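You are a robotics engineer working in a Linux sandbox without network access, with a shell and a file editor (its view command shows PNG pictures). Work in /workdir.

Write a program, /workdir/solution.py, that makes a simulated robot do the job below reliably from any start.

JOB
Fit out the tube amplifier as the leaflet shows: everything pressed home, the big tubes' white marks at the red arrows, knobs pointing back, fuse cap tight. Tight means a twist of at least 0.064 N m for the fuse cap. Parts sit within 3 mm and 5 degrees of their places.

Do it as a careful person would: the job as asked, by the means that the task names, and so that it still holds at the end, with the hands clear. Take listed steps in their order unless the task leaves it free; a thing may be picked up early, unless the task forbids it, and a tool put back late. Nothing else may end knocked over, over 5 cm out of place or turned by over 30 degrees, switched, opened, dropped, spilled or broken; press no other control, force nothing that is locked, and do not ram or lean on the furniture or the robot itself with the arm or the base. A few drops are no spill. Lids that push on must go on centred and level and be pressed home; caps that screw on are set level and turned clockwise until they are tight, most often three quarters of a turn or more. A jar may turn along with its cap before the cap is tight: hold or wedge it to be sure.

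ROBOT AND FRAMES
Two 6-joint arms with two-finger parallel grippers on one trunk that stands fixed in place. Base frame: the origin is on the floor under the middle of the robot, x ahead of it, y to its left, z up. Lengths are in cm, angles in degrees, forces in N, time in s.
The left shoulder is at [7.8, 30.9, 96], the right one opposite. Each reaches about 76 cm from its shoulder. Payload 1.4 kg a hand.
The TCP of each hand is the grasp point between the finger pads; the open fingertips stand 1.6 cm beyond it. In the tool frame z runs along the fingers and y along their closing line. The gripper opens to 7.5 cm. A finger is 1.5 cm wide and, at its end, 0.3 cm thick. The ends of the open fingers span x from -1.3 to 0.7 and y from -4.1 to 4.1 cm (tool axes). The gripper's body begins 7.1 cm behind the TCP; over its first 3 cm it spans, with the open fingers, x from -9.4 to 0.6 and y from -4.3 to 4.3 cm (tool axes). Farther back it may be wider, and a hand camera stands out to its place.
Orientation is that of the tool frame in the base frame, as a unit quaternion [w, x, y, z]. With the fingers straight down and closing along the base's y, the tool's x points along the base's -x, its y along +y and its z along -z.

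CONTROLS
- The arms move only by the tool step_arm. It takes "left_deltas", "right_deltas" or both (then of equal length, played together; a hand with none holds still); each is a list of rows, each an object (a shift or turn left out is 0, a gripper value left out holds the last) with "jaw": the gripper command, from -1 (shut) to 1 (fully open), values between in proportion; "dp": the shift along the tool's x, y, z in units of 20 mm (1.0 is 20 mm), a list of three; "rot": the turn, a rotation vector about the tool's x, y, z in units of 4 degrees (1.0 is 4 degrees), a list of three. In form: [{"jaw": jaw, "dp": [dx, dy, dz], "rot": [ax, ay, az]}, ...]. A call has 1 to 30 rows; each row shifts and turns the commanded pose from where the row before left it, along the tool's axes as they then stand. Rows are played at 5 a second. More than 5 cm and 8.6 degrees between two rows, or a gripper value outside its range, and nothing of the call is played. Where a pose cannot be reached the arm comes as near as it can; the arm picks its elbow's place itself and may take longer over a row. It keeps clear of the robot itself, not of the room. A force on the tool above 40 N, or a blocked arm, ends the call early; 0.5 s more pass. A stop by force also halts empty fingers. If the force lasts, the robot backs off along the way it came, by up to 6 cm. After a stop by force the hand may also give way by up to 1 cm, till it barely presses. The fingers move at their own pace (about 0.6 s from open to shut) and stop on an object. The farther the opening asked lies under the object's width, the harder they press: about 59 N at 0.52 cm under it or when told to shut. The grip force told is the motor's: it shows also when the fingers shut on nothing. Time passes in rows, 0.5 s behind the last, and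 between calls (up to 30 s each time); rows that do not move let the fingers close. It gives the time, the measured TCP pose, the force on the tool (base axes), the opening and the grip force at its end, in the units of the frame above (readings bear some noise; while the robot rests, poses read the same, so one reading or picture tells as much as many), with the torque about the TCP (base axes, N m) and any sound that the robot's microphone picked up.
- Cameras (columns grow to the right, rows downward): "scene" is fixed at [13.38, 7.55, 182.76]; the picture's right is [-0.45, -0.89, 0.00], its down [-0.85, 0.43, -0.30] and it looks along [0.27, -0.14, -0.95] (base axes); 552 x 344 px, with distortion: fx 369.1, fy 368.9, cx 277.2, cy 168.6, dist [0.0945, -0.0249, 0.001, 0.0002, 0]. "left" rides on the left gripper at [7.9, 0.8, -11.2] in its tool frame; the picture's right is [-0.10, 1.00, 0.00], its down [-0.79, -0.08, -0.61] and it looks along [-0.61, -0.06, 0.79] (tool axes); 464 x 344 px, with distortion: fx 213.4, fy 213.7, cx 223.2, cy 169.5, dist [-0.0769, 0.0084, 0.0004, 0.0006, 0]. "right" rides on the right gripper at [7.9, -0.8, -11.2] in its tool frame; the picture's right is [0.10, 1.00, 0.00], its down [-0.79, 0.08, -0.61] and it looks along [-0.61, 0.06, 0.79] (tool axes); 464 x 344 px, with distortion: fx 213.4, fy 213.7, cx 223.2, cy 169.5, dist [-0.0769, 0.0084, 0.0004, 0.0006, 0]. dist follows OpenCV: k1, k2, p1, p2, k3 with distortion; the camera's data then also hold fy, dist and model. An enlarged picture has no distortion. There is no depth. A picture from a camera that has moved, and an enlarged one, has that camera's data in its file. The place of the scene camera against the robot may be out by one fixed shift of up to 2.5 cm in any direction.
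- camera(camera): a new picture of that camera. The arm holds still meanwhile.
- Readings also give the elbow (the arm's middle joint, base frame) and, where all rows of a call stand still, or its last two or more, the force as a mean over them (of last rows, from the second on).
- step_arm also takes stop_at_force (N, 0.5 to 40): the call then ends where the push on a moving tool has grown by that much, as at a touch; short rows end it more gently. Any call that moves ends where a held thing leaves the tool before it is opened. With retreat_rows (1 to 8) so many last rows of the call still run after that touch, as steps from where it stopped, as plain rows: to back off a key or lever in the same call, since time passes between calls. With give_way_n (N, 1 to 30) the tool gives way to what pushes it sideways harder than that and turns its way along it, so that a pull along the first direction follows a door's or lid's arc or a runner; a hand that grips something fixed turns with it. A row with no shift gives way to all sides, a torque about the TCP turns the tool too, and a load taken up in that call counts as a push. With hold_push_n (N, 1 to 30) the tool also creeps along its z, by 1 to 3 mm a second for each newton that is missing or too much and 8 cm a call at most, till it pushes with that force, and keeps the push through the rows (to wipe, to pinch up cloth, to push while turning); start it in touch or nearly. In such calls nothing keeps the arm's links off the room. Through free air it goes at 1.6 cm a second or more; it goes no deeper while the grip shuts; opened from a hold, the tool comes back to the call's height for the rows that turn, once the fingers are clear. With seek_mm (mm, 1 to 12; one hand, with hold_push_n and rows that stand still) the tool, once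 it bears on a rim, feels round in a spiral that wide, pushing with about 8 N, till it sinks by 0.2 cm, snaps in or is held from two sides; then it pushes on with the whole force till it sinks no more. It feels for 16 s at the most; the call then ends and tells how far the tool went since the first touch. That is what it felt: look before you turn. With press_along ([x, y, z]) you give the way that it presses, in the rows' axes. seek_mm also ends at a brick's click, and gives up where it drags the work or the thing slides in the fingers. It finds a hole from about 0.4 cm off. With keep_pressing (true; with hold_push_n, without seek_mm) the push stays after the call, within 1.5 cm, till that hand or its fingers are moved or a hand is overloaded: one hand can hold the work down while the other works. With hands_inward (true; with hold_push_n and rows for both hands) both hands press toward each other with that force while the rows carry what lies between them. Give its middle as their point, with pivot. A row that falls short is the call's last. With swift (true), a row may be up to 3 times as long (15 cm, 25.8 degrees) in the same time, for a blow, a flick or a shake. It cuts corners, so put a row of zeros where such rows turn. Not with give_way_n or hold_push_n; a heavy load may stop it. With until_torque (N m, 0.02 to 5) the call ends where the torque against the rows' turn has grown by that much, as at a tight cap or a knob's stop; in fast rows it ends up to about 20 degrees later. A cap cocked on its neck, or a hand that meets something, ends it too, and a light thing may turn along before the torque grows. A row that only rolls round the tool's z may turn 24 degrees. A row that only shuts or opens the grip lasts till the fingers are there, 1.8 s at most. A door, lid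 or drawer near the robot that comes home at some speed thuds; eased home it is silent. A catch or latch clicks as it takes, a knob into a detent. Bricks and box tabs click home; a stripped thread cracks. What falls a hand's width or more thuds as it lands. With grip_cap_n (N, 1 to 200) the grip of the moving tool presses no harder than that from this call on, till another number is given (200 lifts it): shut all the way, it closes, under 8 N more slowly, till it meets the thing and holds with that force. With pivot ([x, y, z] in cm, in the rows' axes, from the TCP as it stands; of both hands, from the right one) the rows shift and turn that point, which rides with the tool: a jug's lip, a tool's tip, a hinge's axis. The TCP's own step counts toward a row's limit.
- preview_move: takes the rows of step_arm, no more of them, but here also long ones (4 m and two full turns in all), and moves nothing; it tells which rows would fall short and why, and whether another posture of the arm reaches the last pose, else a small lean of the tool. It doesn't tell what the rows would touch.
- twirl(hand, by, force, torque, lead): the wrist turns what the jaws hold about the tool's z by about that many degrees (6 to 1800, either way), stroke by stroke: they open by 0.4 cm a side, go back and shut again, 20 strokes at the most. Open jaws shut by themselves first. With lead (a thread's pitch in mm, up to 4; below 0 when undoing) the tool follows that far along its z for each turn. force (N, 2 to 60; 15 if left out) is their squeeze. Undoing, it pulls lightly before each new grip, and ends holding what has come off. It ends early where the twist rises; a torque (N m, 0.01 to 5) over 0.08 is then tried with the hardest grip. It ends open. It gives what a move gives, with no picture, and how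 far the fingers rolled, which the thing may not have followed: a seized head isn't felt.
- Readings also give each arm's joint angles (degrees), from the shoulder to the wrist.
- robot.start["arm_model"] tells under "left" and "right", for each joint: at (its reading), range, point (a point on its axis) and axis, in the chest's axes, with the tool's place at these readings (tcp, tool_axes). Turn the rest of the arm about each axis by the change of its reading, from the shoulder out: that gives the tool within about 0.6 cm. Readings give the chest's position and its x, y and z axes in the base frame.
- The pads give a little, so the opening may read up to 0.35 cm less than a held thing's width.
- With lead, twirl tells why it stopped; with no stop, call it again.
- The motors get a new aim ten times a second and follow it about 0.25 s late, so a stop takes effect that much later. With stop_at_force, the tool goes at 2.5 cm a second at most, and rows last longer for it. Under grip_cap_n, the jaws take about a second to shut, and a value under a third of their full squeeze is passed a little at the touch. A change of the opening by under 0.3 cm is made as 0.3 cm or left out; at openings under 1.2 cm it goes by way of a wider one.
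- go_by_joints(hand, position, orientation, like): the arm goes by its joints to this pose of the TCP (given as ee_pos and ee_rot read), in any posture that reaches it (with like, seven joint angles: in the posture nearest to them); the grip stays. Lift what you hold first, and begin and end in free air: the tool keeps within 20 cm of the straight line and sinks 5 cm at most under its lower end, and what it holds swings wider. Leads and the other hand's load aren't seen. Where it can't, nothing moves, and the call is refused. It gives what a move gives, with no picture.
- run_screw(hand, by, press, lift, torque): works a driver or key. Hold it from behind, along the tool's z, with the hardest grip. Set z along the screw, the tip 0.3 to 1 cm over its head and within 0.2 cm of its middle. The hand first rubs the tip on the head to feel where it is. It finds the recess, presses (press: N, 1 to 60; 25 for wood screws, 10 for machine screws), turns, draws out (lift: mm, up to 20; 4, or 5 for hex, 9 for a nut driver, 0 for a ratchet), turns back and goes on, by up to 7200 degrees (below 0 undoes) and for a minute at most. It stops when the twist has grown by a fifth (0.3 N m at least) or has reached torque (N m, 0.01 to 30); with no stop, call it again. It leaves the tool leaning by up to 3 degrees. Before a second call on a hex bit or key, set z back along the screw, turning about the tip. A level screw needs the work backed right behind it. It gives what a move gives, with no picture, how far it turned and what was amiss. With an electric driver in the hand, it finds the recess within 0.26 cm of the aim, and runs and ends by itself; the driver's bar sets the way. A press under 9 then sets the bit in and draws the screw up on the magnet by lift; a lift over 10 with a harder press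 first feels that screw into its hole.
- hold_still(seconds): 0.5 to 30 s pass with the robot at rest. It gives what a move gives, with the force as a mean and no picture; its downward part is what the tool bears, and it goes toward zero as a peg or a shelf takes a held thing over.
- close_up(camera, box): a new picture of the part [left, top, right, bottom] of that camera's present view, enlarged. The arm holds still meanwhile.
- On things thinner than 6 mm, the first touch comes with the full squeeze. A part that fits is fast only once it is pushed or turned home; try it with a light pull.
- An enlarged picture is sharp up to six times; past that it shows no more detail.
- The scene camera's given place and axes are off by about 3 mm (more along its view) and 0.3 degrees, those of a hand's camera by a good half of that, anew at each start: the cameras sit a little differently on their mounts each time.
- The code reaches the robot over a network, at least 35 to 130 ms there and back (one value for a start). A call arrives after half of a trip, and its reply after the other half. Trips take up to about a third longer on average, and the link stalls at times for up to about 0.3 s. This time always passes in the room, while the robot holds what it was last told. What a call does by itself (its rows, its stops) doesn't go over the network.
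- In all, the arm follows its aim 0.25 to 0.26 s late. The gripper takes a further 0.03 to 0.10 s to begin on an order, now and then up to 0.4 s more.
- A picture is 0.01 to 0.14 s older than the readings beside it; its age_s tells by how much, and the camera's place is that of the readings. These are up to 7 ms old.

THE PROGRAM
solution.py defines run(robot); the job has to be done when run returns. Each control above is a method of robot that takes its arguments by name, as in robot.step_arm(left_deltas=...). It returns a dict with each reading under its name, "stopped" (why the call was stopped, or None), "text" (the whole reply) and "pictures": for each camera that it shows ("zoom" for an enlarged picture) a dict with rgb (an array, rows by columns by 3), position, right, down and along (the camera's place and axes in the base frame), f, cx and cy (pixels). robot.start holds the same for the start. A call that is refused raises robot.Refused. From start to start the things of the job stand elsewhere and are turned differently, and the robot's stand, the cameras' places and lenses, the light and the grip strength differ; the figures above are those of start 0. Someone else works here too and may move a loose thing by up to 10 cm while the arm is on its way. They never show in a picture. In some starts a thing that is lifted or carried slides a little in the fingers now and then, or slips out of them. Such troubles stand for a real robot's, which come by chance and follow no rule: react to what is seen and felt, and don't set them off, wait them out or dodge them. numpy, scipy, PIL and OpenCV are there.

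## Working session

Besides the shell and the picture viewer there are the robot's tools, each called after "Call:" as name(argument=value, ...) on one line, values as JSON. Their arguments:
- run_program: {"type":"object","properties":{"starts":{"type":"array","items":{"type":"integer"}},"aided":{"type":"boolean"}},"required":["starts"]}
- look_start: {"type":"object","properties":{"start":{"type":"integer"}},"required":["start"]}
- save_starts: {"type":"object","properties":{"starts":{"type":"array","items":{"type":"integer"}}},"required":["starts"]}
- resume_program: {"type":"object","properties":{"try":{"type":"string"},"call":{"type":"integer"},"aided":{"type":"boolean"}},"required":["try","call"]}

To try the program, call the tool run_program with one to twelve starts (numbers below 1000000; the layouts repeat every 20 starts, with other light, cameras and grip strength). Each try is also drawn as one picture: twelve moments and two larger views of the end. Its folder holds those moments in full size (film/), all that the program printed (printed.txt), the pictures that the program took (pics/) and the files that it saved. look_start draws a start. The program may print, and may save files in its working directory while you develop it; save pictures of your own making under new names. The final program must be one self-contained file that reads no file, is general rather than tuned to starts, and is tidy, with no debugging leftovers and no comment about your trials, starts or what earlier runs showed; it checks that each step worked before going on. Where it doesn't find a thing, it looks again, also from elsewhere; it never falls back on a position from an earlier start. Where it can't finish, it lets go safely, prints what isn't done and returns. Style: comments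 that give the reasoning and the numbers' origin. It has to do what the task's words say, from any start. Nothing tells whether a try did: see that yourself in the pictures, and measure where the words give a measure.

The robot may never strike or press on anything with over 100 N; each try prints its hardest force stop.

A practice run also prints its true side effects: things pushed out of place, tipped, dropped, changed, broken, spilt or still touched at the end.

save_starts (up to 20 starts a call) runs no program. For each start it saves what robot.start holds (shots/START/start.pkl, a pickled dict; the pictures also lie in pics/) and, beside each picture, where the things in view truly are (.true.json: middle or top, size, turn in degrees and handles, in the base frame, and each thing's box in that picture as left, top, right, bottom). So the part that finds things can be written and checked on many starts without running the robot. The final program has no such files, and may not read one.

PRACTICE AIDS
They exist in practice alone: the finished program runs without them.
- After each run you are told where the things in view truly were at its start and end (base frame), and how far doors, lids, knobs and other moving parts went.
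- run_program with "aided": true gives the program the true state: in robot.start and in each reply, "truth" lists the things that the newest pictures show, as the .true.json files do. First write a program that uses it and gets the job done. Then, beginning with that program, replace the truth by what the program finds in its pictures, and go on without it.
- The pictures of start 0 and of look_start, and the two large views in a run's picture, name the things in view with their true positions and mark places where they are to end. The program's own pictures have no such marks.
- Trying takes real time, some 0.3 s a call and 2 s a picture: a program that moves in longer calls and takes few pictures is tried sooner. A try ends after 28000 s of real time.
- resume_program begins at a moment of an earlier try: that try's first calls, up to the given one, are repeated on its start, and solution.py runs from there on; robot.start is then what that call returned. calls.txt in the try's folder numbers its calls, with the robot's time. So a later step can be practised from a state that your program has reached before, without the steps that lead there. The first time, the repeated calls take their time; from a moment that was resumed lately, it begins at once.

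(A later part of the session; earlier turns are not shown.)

Call:
run_program(starts=[200,201,202,203,204,205,206,207,208,209])

```text
start 200: the program ran to its end; ended at 1187 s after 765 calls; force stops 0; side effects: none; picture: runs/035_start200/film.png
truly, at the start (base frame, cm): rectifier tube middle [53.0, 30.0, 79.6], turned -55.0 degrees; output tube middle [45.5, 22.5, 80.7], turned -140.0 degrees; output tube middle [45.5, 30.0, 80.7], turned -70.0 degrees; driver tube middle [59.5, -21.5, 78.6], turned -90.0 degrees; driver tube middle [59.5, -26.7, 78.6], turned -90.0 degrees; driver tube middle [59.5, -31.9, 78.6], turned -90.0 degrees; tube shield middle [52.0, -21.1, 78.4], turned -90.0 degrees; tube shield middle [52.0, -26.7, 78.4], turned -90.0 degrees; tube shield middle [52.0, -32.3, 78.4], turned -90.0 degrees; fuse cap middle [60.0, 24.0, 76.6], turned -90.0 degrees; pointer knob middle [43.7, -12.8, 76.4], turned -65.0 degrees; pointer knob middle [43.7, -18.6, 76.4], turned -130.0 degrees; pointer knob middle [43.7, -24.4, 76.4], turned -25.0 degrees; pointer knob middle [43.7, -30.2, 76.4], turned -105.0 degrees
truly, at the end (base frame, cm): rectifier tube middle [58.0, 13.0, 84.5], turned -89.0 degrees; output tube middle [58.0, 6.5, 85.6], turned -90.0 degrees; output tube middle [58.0, 0.0, 85.6], turned -91.0 degrees; tube shield middle [58.0, -12.5, 83.4], turned -91.0 degrees; tube shield middle [58.1, -6.5, 83.5], turned -93.0 degrees; tube shield middle [64.0, -12.5, 83.4], turned -90.0 degrees; fuse cap middle [51.4, 13.0, 83.0], turned -89.0 degrees; pointer knob middle [51.4, -6.5, 81.7], turned -90.0 degrees; pointer knob middle [51.4, 4.5, 81.7], turned -90.0 degrees; pointer knob middle [51.4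, -12.0, 81.7], turned -90.0 degrees; pointer knob middle [51.4, -1.0, 81.7], turned -91.0 degrees
All parts are home and the fuse cap is tight.

start 201: the program ran to its end; ended at 1287 s after 903 calls; force stops 0; side effects: none; picture: runs/035_start201/film.png
truly, at the start (base frame, cm): rectifier tube middle [53.0, 30.0, 79.6], turned -55.0 degrees; output tube middle [45.5, 22.5, 80.7], turned -140.0 degrees; output tube middle [45.5, 30.0, 80.7], turned -70.0 degrees; driver tube middle [59.5, -21.5, 78.6], turned -90.0 degrees; driver tube middle [59.5, -26.7, 78.6], turned -90.0 degrees; driver tube middle [59.5, -31.9, 78.6], turned -90.0 degrees; tube shield middle [52.0, -21.1, 78.4], turned -90.0 degrees; tube shield middle [52.0, -26.7, 78.4], turned -90.0 degrees; tube shield middle [52.0, -32.3, 78.4], turned -90.0 degrees; fuse cap middle [60.0, 24.0, 76.6], turned -90.0 degrees; pointer knob middle [43.7, -12.8, 76.4], turned -65.0 degrees; pointer knob middle [43.7, -18.6, 76.4], turned -130.0 degrees; pointer knob middle [43.7, -24.4, 76.4], turned -25.0 degrees; pointer knob middle [43.7, -30.2, 76.4], turned -105.0 degrees; amplifier kit board middle [55.0, 0.0, 75.7], turned -90.0 degrees; amplifier chassis middle [58.0, 0.0, 81.2], turned -90.0 degrees
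truly, at the end (base frame, cm): cartridge fuse middle [51.4, 13.0, 82.0], turned -87.0 degrees; rectifier tube middle [58.0, 13.0, 84.5], turned -90.0 degrees; output tube middle [58.0, 6.5, 85.6], turned -89.0 degrees; output tube middle [58.0, 0.0, 85.6], turned -90.0 degrees; tube shield middle [58.0, -12.5, 83.4], turned -90.0 degrees; tube shield middle [58.0, -6.5, 83.4], turned -90.0 degrees; tube shield middle [64.0, -12.5, 83.4], turned -89.0 degrees; fuse cap middle [59.9, 23.9, 76.6], turned -87.0 degrees; pointer knob middle [43.7, -12.8, 76.4], turned -65.0 degrees; pointer knob middle [43.7, -18.6, 76.4], turned -130.0 degrees; pointer knob middle [43.7, -24.4, 76.4], turned -25.0 degrees; pointer knob middle [43.7, -30.2, 76.4], turned -105.0 degrees
Stopped: the fuse cap won't go on. Not fitted: fuse cap, knob, knob, knob, knob.

start 202: the program ran to its end; ended at 1172 s after 802 calls; force stops 0; side effects: none; picture: runs/035_start202/film.png
truly, at the start (base frame, cm): rectifier tube middle [53.0, 30.0, 79.6], turned -55.0 degrees; output tube middle [45.5, 22.5, 80.7], turned -140.0 degrees; output tube middle [45.5, 30.0, 80.7], turned -70.0 degrees; driver tube middle [59.5, -21.5, 78.6], turned -90.0 degrees; driver tube middle [59.5, -26.7, 78.6], turned -90.0 degrees; driver tube middle [59.5, -31.9, 78.6], turned -90.0 degrees; tube shield middle [52.0, -21.1, 78.4], turned -90.0 degrees; tube shield middle [52.0, -26.7, 78.4], turned -90.0 degrees; tube shield middle [52.0, -32.3, 78.4], turned -90.0 degrees; fuse cap middle [60.0, 24.0, 76.6], turned -90.0 degrees; pointer knob middle [43.7, -12.8, 76.4], turned -65.0 degrees; pointer knob middle [43.7, -18.6, 76.4], turned -130.0 degrees; pointer knob middle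 [43.7, -24.4, 76.4], turned -25.0 degrees; pointer knob middle [43.7, -30.2, 76.4], turned -105.0 degrees
truly, at the end (base frame, cm): rectifier tube middle [58.1, 13.0, 84.5], turned -89.0 degrees; output tube middle [58.1, 6.5, 85.6], turned -90.0 degrees; output tube middle [58.1, 0.0, 85.6], turned -90.0 degrees; tube shield middle [58.1, -12.5, 83.4], turned -90.0 degrees; tube shield middle [58.1, -6.5, 83.4], turned -90.0 degrees; tube shield middle [64.1, -12.5, 83.4], turned -89.0 degrees; fuse cap middle [51.5, 13.0, 83.0], turned -91.0 degrees; pointer knob middle [51.5, -1.0, 81.7], turned -90.0 degrees; pointer knob middle [51.5, 4.5, 81.7], turned -89.0 degrees; pointer knob middle [51.5, -12.0, 81.7], turned -90.0 degrees; pointer knob middle [51.5, -6.5, 81.7], turned -90.0 degrees
All parts are home and the fuse cap is tight.

start 203: the program ran to its end; ended at 1268 s after 864 calls; force stops 0; side effects: none; picture: runs/035_start203/film.png
truly, at the start (base frame, cm): rectifier tube middle [53.0, 30.0, 79.6], turned -55.0 degrees; output tube middle [45.5, 22.5, 80.7], turned -140.0 degrees; output tube middle [45.5, 30.0, 80.7], turned -70.0 degrees; driver tube middle [59.5, -21.5, 78.6], turned -90.0 degrees; driver tube middle [59.5, -26.7, 78.6], turned -90.0 degrees; driver tube middle [59.5, -31.9, 78.6], turned -90.0 degrees; tube shield middle [52.0, -21.1, 78.4], turned -90.0 degrees; tube shield middle [52.0, -26.7, 78.4], turned -90.0 degrees; tube shield middle [52.0, -32.3, 78.4], turned -90.0 degrees; fuse cap middle [60.0, 24.0, 76.6], turned -90.0 degrees; pointer knob middle [43.7, -12.8, 76.4], turned -65.0 degrees; pointer knob middle [43.7, -18.6, 76.4], turned -130.0 degrees; pointer knob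 middle [43.7, -24.4, 76.4], turned -25.0 degrees; pointer knob middle [43.7, -30.2, 76.4], turned -105.0 degrees
truly, at the end (base frame, cm): rectifier tube middle [58.1, 13.0, 84.5], turned -90.0 degrees; output tube middle [58.1, 6.5, 85.6], turned -91.0 degrees; output tube middle [58.1, 0.0, 85.6], turned -90.0 degrees; tube shield middle [58.1, -12.5, 83.4], turned -90.0 degrees; tube shield middle [58.1, -6.5, 83.4], turned -90.0 degrees; tube shield middle [64.1, -12.5, 83.4], turned -84.0 degrees; fuse cap middle [51.5, 13.0, 83.0], turned -89.0 degrees; pointer knob middle [51.5, -6.5, 81.7], turned -89.0 degrees; pointer knob middle [51.5, 4.5, 81.7], turned -91.0 degrees; pointer knob middle [51.5, -12.0, 81.7], turned -90.0 degrees; pointer knob middle [51.5, -1.0, 81.7], turned -88.0 degrees
All parts are home and the fuse cap is tight.

start 204: the program ran to its end; ended at 1147 s after 779 calls; force stops 0; side effects: none; picture: runs/035_start204/film.png
truly, at the start (base frame, cm): rectifier tube middle [53.0, 30.0, 79.6], turned -55.0 degrees; output tube middle [45.5, 22.5, 80.7], turned -140.0 degrees; output tube middle [45.5, 30.0, 80.7], turned -70.0 degrees; driver tube middle [59.5, -21.5, 78.6], turned -90.0 degrees; driver tube middle [59.5, -26.7, 78.6], turned -90.0 degrees; driver tube middle [59.5, -31.9, 78.6], turned -90.0 degrees; tube shield middle [52.0, -21.1, 78.4], turned -90.0 degrees; tube shield middle [52.0, -26.7, 78.4], turned -90.0 degrees; fuse cap middle [60.0, 24.0, 76.6], turned -90.0 degrees; pointer knob middle [43.7, -12.8, 76.4], turned -65.0 degrees; pointer knob middle [43.7, -18.6, 76.4], turned -130.0 degrees; pointer knob middle [43.7, -24.4, 76.4], turned -25.0 degrees; pointer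 knob middle [43.7, -30.2, 76.4], turned -105.0 degrees
truly, at the end (base frame, cm): rectifier tube middle [58.1, 13.0, 84.5], turned -89.0 degrees; output tube middle [58.1, 6.5, 85.6], turned -90.0 degrees; output tube middle [58.1, 0.0, 85.6], turned -90.0 degrees; tube shield middle [58.1, -12.5, 83.4], turned -90.0 degrees; tube shield middle [58.1, -6.5, 83.4], turned -91.0 degrees; tube shield middle [64.1, -12.5, 83.4], turned -90.0 degrees; fuse cap middle [51.5, 13.0, 83.0], turned -88.0 degrees; pointer knob middle [51.5, -1.0, 81.7], turned -90.0 degrees; pointer knob middle [51.5, -12.0, 81.7], turned -90.0 degrees; pointer knob middle [51.5, 4.5, 81.7], turned -89.0 degrees; pointer knob middle [51.5, -6.5, 81.7], turned -89.0 degrees
All parts are home and the fuse cap is tight.

start 205: the program ran to its end; ended at 1245 s after 816 calls; force stops 0; side effects: none; picture: runs/035_start205/film.png
truly, at the start (base frame, cm): rectifier tube middle [53.0, 30.0, 79.6], turned -55.0 degrees; output tube middle [45.5, 22.5, 80.7], turned -140.0 degrees; output tube middle [45.5, 30.0, 80.7], turned -70.0 degrees; driver tube middle [59.5, -21.5, 78.6], turned -90.0 degrees; driver tube middle [59.5, -26.7, 78.6], turned -90.0 degrees; driver tube middle [59.5, -31.9, 78.6], turned -90.0 degrees; tube shield middle [52.0, -21.1, 78.4], turned -90.0 degrees; tube shield middle [52.0, -26.7, 78.4], turned -90.0 degrees; tube shield middle [52.0, -32.3, 78.4], turned -90.0 degrees; fuse cap middle [60.0, 24.0, 76.6], turned -90.0 degrees; pointer knob middle [43.7, -12.8, 76.4], turned -65.0 degrees; pointer knob middle [43.7, -18.6, 76.4], turned -130.0 degrees; pointer knob middle [43.7, -24.4, 76.4], turned -25.0 degrees;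 pointer knob middle [43.7, -30.2, 76.4], turned -105.0 degrees; amplifier kit board middle [55.0, 0.0, 75.7], turned -90.0 degrees; amplifier chassis middle [58.0, 0.0, 81.2], turned -90.0 degrees
truly, at the end (base frame, cm): rectifier tube middle [58.0, 13.0, 84.5], turned -90.0 degrees; output tube middle [58.0, 6.5, 85.6], turned -91.0 degrees; output tube middle [58.0, 0.0, 85.6], turned -90.0 degrees; tube shield middle [58.0, -12.5, 83.4], turned -90.0 degrees; tube shield middle [58.0, -6.5, 83.4], turned -95.0 degrees; tube shield middle [64.0, -12.5, 83.4], turned -90.0 degrees; fuse cap middle [51.4, 13.0, 83.0], turned -89.0 degrees; pointer knob middle [51.4, 4.5, 81.7], turned -90.0 degrees; pointer knob middle [51.4, -12.0, 81.7], turned -90.0 degrees; pointer knob middle [51.4, -1.0, 81.7], turned -90.0 degrees; pointer knob middle [51.4, -6.5, 81.7], turned -90.0 degrees
All parts are home and the fuse cap is tight.

start 206: the program ran to its end; ended at 1200 s after 821 calls; force stops 0; side effects: none; picture: runs/035_start206/film.png
truly, at the start (base frame, cm): rectifier tube middle [53.0, 30.0, 79.6], turned -55.0 degrees; output tube middle [45.5, 22.5, 80.7], turned -140.0 degrees; output tube middle [45.5, 30.0, 80.7], turned -70.0 degrees; driver tube middle [59.5, -21.5, 78.6], turned -90.0 degrees; driver tube middle [59.5, -26.7, 78.6], turned -90.0 degrees; driver tube middle [59.5, -31.9, 78.6], turned -90.0 degrees; tube shield middle [52.0, -21.1, 78.4], turned -90.0 degrees; tube shield middle [52.0, -26.7, 78.4], turned -90.0 degrees; tube shield middle [52.0, -32.3, 78.4], turned -90.0 degrees; fuse cap middle [60.0, 24.0, 76.6], turned -90.0 degrees; pointer knob middle [43.7, -12.8, 76.4], turned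 -65.0 degrees; pointer knob middle [43.7, -18.6, 76.4], turned -130.0 degrees; pointer knob middle [43.7, -24.4, 76.4], turned -25.0 degrees; pointer knob middle [43.7, -30.2, 76.4], turned -105.0 degrees
truly, at the end (base frame, cm): rectifier tube middle [58.1, 13.0, 84.5], turned -87.0 degrees; output tube middle [58.1, 6.5, 85.6], turned -90.0 degrees; output tube middle [58.1, 0.0, 85.6], turned -90.0 degrees; tube shield middle [58.1, -12.5, 83.4], turned -92.0 degrees; tube shield middle [58.1, -6.5, 83.4], turned -89.0 degrees; tube shield middle [64.1, -12.5, 83.4], turned -90.0 degrees; fuse cap middle [51.5, 13.0, 83.0], turned -91.0 degrees; pointer knob middle [51.5, -6.5, 81.7], turned -90.0 degrees; pointer knob middle [51.5, 4.5, 81.7], turned -90.0 degrees; pointer knob middle [51.5, -12.0, 81.7], turned -90.0 degrees; pointer knob middle [51.5, -1.0, 81.7], turned -92.0 degrees
All parts are home and the fuse cap is tight.

start 207: the program ran to its end; ended at 1256 s after 873 calls; force stops 0; side effects: none; picture: runs/035_start207/film.png
truly, at the start (base frame, cm): rectifier tube middle [53.0, 30.0, 79.6], turned -55.0 degrees; output tube middle [45.5, 22.5, 80.7], turned -140.0 degrees; output tube middle [45.5, 30.0, 80.7], turned -70.0 degrees; driver tube middle [59.5, -26.7, 78.6], turned -90.0 degrees; driver tube middle [59.5, -31.9, 78.6], turned -90.0 degrees; tube shield middle [52.0, -21.1, 78.4], turned -90.0 degrees; tube shield middle [52.0, -26.7, 78.4], turned -90.0 degrees; tube shield middle [52.0, -32.3, 78.4], turned -90.0 degrees; fuse cap middle [60.0, 24.0, 76.6], turned -90.0 degrees; pointer knob middle [43.7, -12.8, 76.4], turned -65.0 degrees; pointer knob middle [43.7, -18.6, 76.4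], turned -130.0 degrees; pointer knob middle [43.7, -24.4, 76.4], turned -25.0 degrees; pointer knob middle [43.7, -30.2, 76.4], turned -105.0 degrees; amplifier kit board middle [55.0, 0.0, 75.7], turned -90.0 degrees; amplifier chassis middle [58.0, 0.0, 81.2], turned -90.0 degrees
truly, at the end (base frame, cm): rectifier tube middle [58.1, 13.0, 84.5], turned -89.0 degrees; output tube middle [58.1, 6.5, 85.6], turned -90.0 degrees; output tube middle [58.1, 0.0, 85.6], turned -90.0 degrees; tube shield middle [58.1, -12.5, 83.4], turned -89.0 degrees; tube shield middle [58.1, -6.5, 83.4], turned -90.0 degrees; tube shield middle [64.1, -12.5, 83.4], turned -90.0 degrees; fuse cap middle [51.5, 13.0, 83.0], turned -88.0 degrees; pointer knob middle [51.5, 4.5, 81.7], turned -91.0 degrees; pointer knob middle [51.5, -1.0, 81.7], turned -90.0 degrees; pointer knob middle [51.5, -12.0, 81.7], turned -87.0 degrees; pointer knob middle [51.5, -6.5, 81.7], turned -90.0 degrees
All parts are home and the fuse cap is tight.

start 208: the program ran to its end; ended at 1118 s after 773 calls; force stops 0; side effects: none; picture: runs/035_start208/film.png
truly, at the start (base frame, cm): rectifier tube middle [53.0, 30.0, 79.6], turned -55.0 degrees; output tube middle [45.5, 22.5, 80.7], turned -140.0 degrees; output tube middle [45.5, 30.0, 80.7], turned -70.0 degrees; driver tube middle [59.5, -21.5, 78.6], turned -90.0 degrees; driver tube middle [59.5, -26.7, 78.6], turned -90.0 degrees; driver tube middle [59.5, -31.9, 78.6], turned -90.0 degrees; tube shield middle [52.0, -21.1, 78.4], turned -90.0 degrees; tube shield middle [52.0, -26.7, 78.4], turned -90.0 degrees; tube shield middle [52.0, -32.3, 78.4], turned -90.0 degrees; fuse cap middle [60.0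, 24.0, 76.6], turned -90.0 degrees; pointer knob middle [43.7, -12.8, 76.4], turned -65.0 degrees; pointer knob middle [43.7, -18.6, 76.4], turned -130.0 degrees; pointer knob middle [43.7, -24.4, 76.4], turned -25.0 degrees; pointer knob middle [43.7, -30.2, 76.4], turned -105.0 degrees
truly, at the end (base frame, cm): rectifier tube middle [58.1, 13.0, 84.5], turned -89.0 degrees; output tube middle [58.1, 6.5, 85.6], turned -91.0 degrees; output tube middle [58.1, 0.0, 85.6], turned -90.0 degrees; tube shield middle [58.1, -12.5, 83.4], turned -90.0 degrees; tube shield middle [58.1, -6.5, 83.4], turned -90.0 degrees; tube shield middle [64.1, -12.5, 83.4], turned -89.0 degrees; fuse cap middle [51.5, 13.0, 83.0], turned -89.0 degrees; pointer knob middle [51.5, -6.5, 81.7], turned -91.0 degrees; pointer knob middle [51.5, 4.5, 81.7], turned -90.0 degrees; pointer knob middle [51.5, -12.0, 81.7], turned -91.0 degrees; pointer knob middle [51.5, -1.0, 81.7], turned -91.0 degrees
All parts are home and the fuse cap is tight.

start 209: the program ran to its end; ended at 1289 s after 902 calls; force stops 0; side effects: none; picture: runs/035_start209/film.png
truly, at the start (base frame, cm): rectifier tube middle [53.0, 30.0, 79.6], turned -55.0 degrees; output tube middle [45.5, 22.5, 80.7], turned -140.0 degrees; output tube middle [45.5, 30.0, 80.7], turned -70.0 degrees; driver tube middle [59.5, -21.5, 78.6], turned -90.0 degrees; driver tube middle [59.5, -26.7, 78.6], turned -90.0 degrees; driver tube middle [59.5, -31.9, 78.6], turned -90.0 degrees; tube shield middle [52.0, -21.1, 78.4], turned -90.0 degrees; tube shield middle [52.0, -26.7, 78.4], turned -90.0 degrees; tube shield middle [52.0, -32.3, 78.4], turned -90.0 degrees; fuse cap middle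 [60.0, 24.0, 76.6], turned -90.0 degrees; pointer knob middle [43.7, -12.8, 76.4], turned -65.0 degrees; pointer knob middle [43.7, -18.6, 76.4], turned -130.0 degrees; pointer knob middle [43.7, -24.4, 76.4], turned -25.0 degrees
truly, at the end (base frame, cm): rectifier tube middle [58.1, 13.0, 84.5], turned -89.0 degrees; output tube middle [58.1, 6.5, 85.6], turned -91.0 degrees; output tube middle [58.1, 0.0, 85.6], turned -91.0 degrees; tube shield middle [58.1, -12.5, 83.4], turned -92.0 degrees; tube shield middle [58.1, -6.5, 83.4], turned -90.0 degrees; tube shield middle [64.1, -12.5, 83.4], turned -84.0 degrees; fuse cap middle [51.5, 13.0, 83.0], turned -87.0 degrees; pointer knob middle [51.5, -6.5, 81.7], turned -90.0 degrees; pointer knob middle [51.5, 4.5, 81.7], turned -90.0 degrees; pointer knob middle [51.5, -12.0, 81.7], turned -89.0 degrees; pointer knob middle [51.5, -1.0, 81.7], turned -90.0 degrees
All parts are home and the fuse cap is tight.
```

```bash
cd /workdir && cmp solution.py /tmp/final_v1.py && ls runs | tail -15 && ls runs/035_start201 && cat runs/035_start201/printed.txt && wc -l runs/035_start201/calls.txt
```

```text
033_start47
034_start118
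034_start32
034_start48
034_start49
035_start200
035_start201
035_start202
035_start203
035_start204
035_start205
035_start206
035_start207
035_start208
035_start209
calls.txt
film
film.png
pics
printed.txt
solution.py
Stopped: the fuse cap won't go on. Not fitted: fuse cap, knob, knob, knob, knob.
903 runs/035_start201/calls.txt
```

```bash
cd /workdir && for d in runs/035_start2*; do echo $d; cat $d/printed.txt | tail -3; grep -c "" $d/calls.txt; grep -i -E "left the tool|thud|crack|slid" $d/calls.txt | head; done; head -5 runs/035_start201/calls.txt | cut -c1-400
```

```text
runs/035_start200
All parts are home and the fuse cap is tight.
765
runs/035_start201
Stopped: the fuse cap won't go on. Not fitted: fuse cap, knob, knob, knob, knob.
903
runs/035_start202
All parts are home and the fuse cap is tight.
802
runs/035_start203
All parts are home and the fuse cap is tight.
864
runs/035_start204
All parts are home and the fuse cap is tight.
779
runs/035_start205
All parts are home and the fuse cap is tight.
816
runs/035_start206
All parts are home and the fuse cap is tight.
821
runs/035_start207
All parts are home and the fuse cap is tight.
873
runs/035_start208
All parts are home and the fuse cap is tight.
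773
runs/035_start209
All parts are home and the fuse cap is tight.
902
1 4.7 s step_arm
2 4.8 s camera
3 4.9 s close_up
4 5.3 s close_up
5 5.4 s close_up
```

View /workdir/runs/035_start201/film.png

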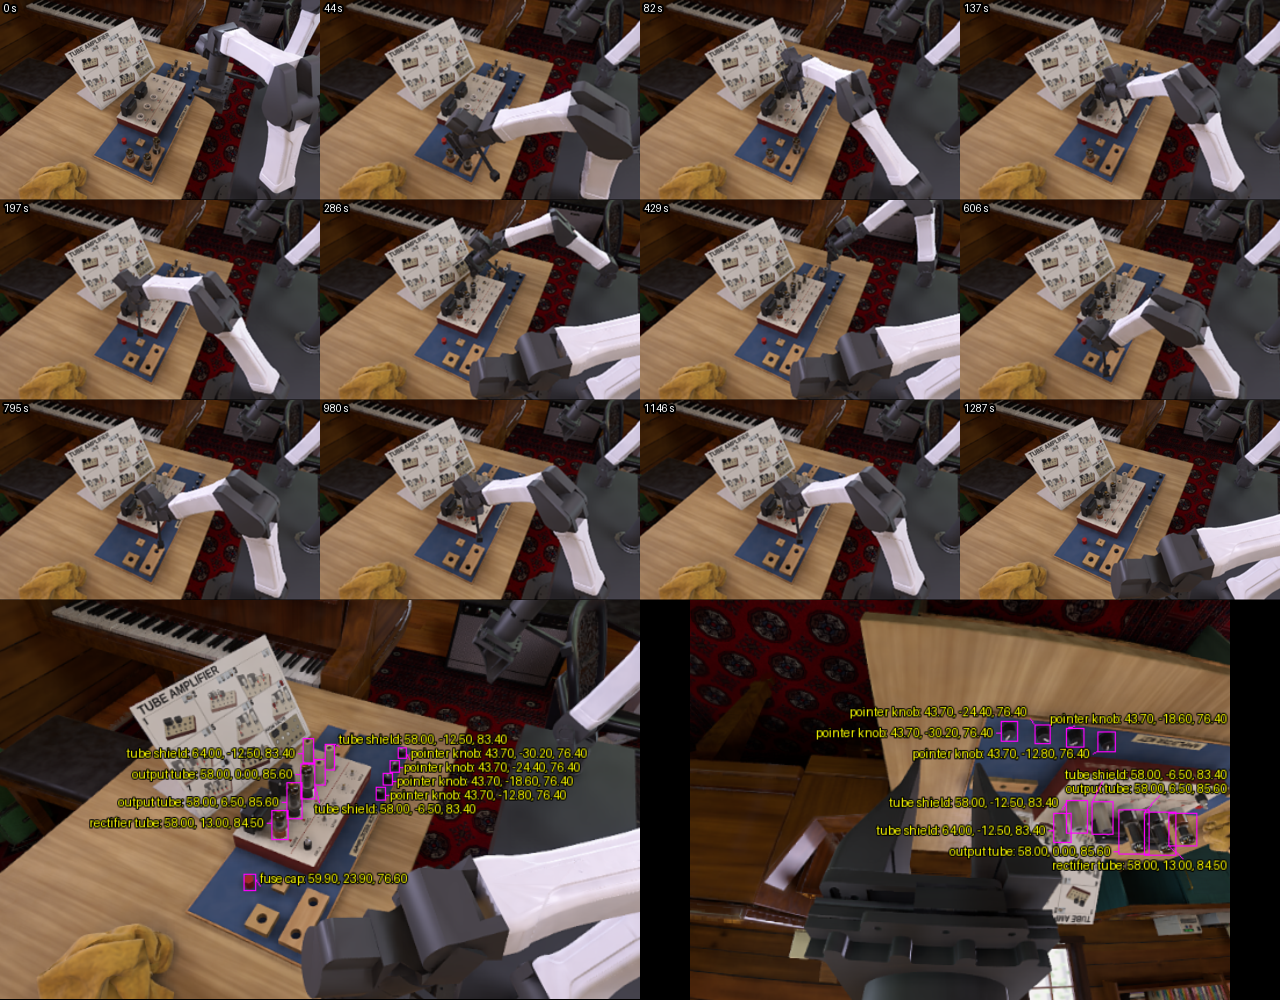

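```bash
cd /workdir && wc -l src/*
```

```text
    80 src/a_geom.py
   225 src/b_edges.py
   174 src/c_kit.py
   455 src/d_arm.py
   202 src/e_parts.py
    71 src/f_plan.py
   738 src/g_job.py
  1945 total
```

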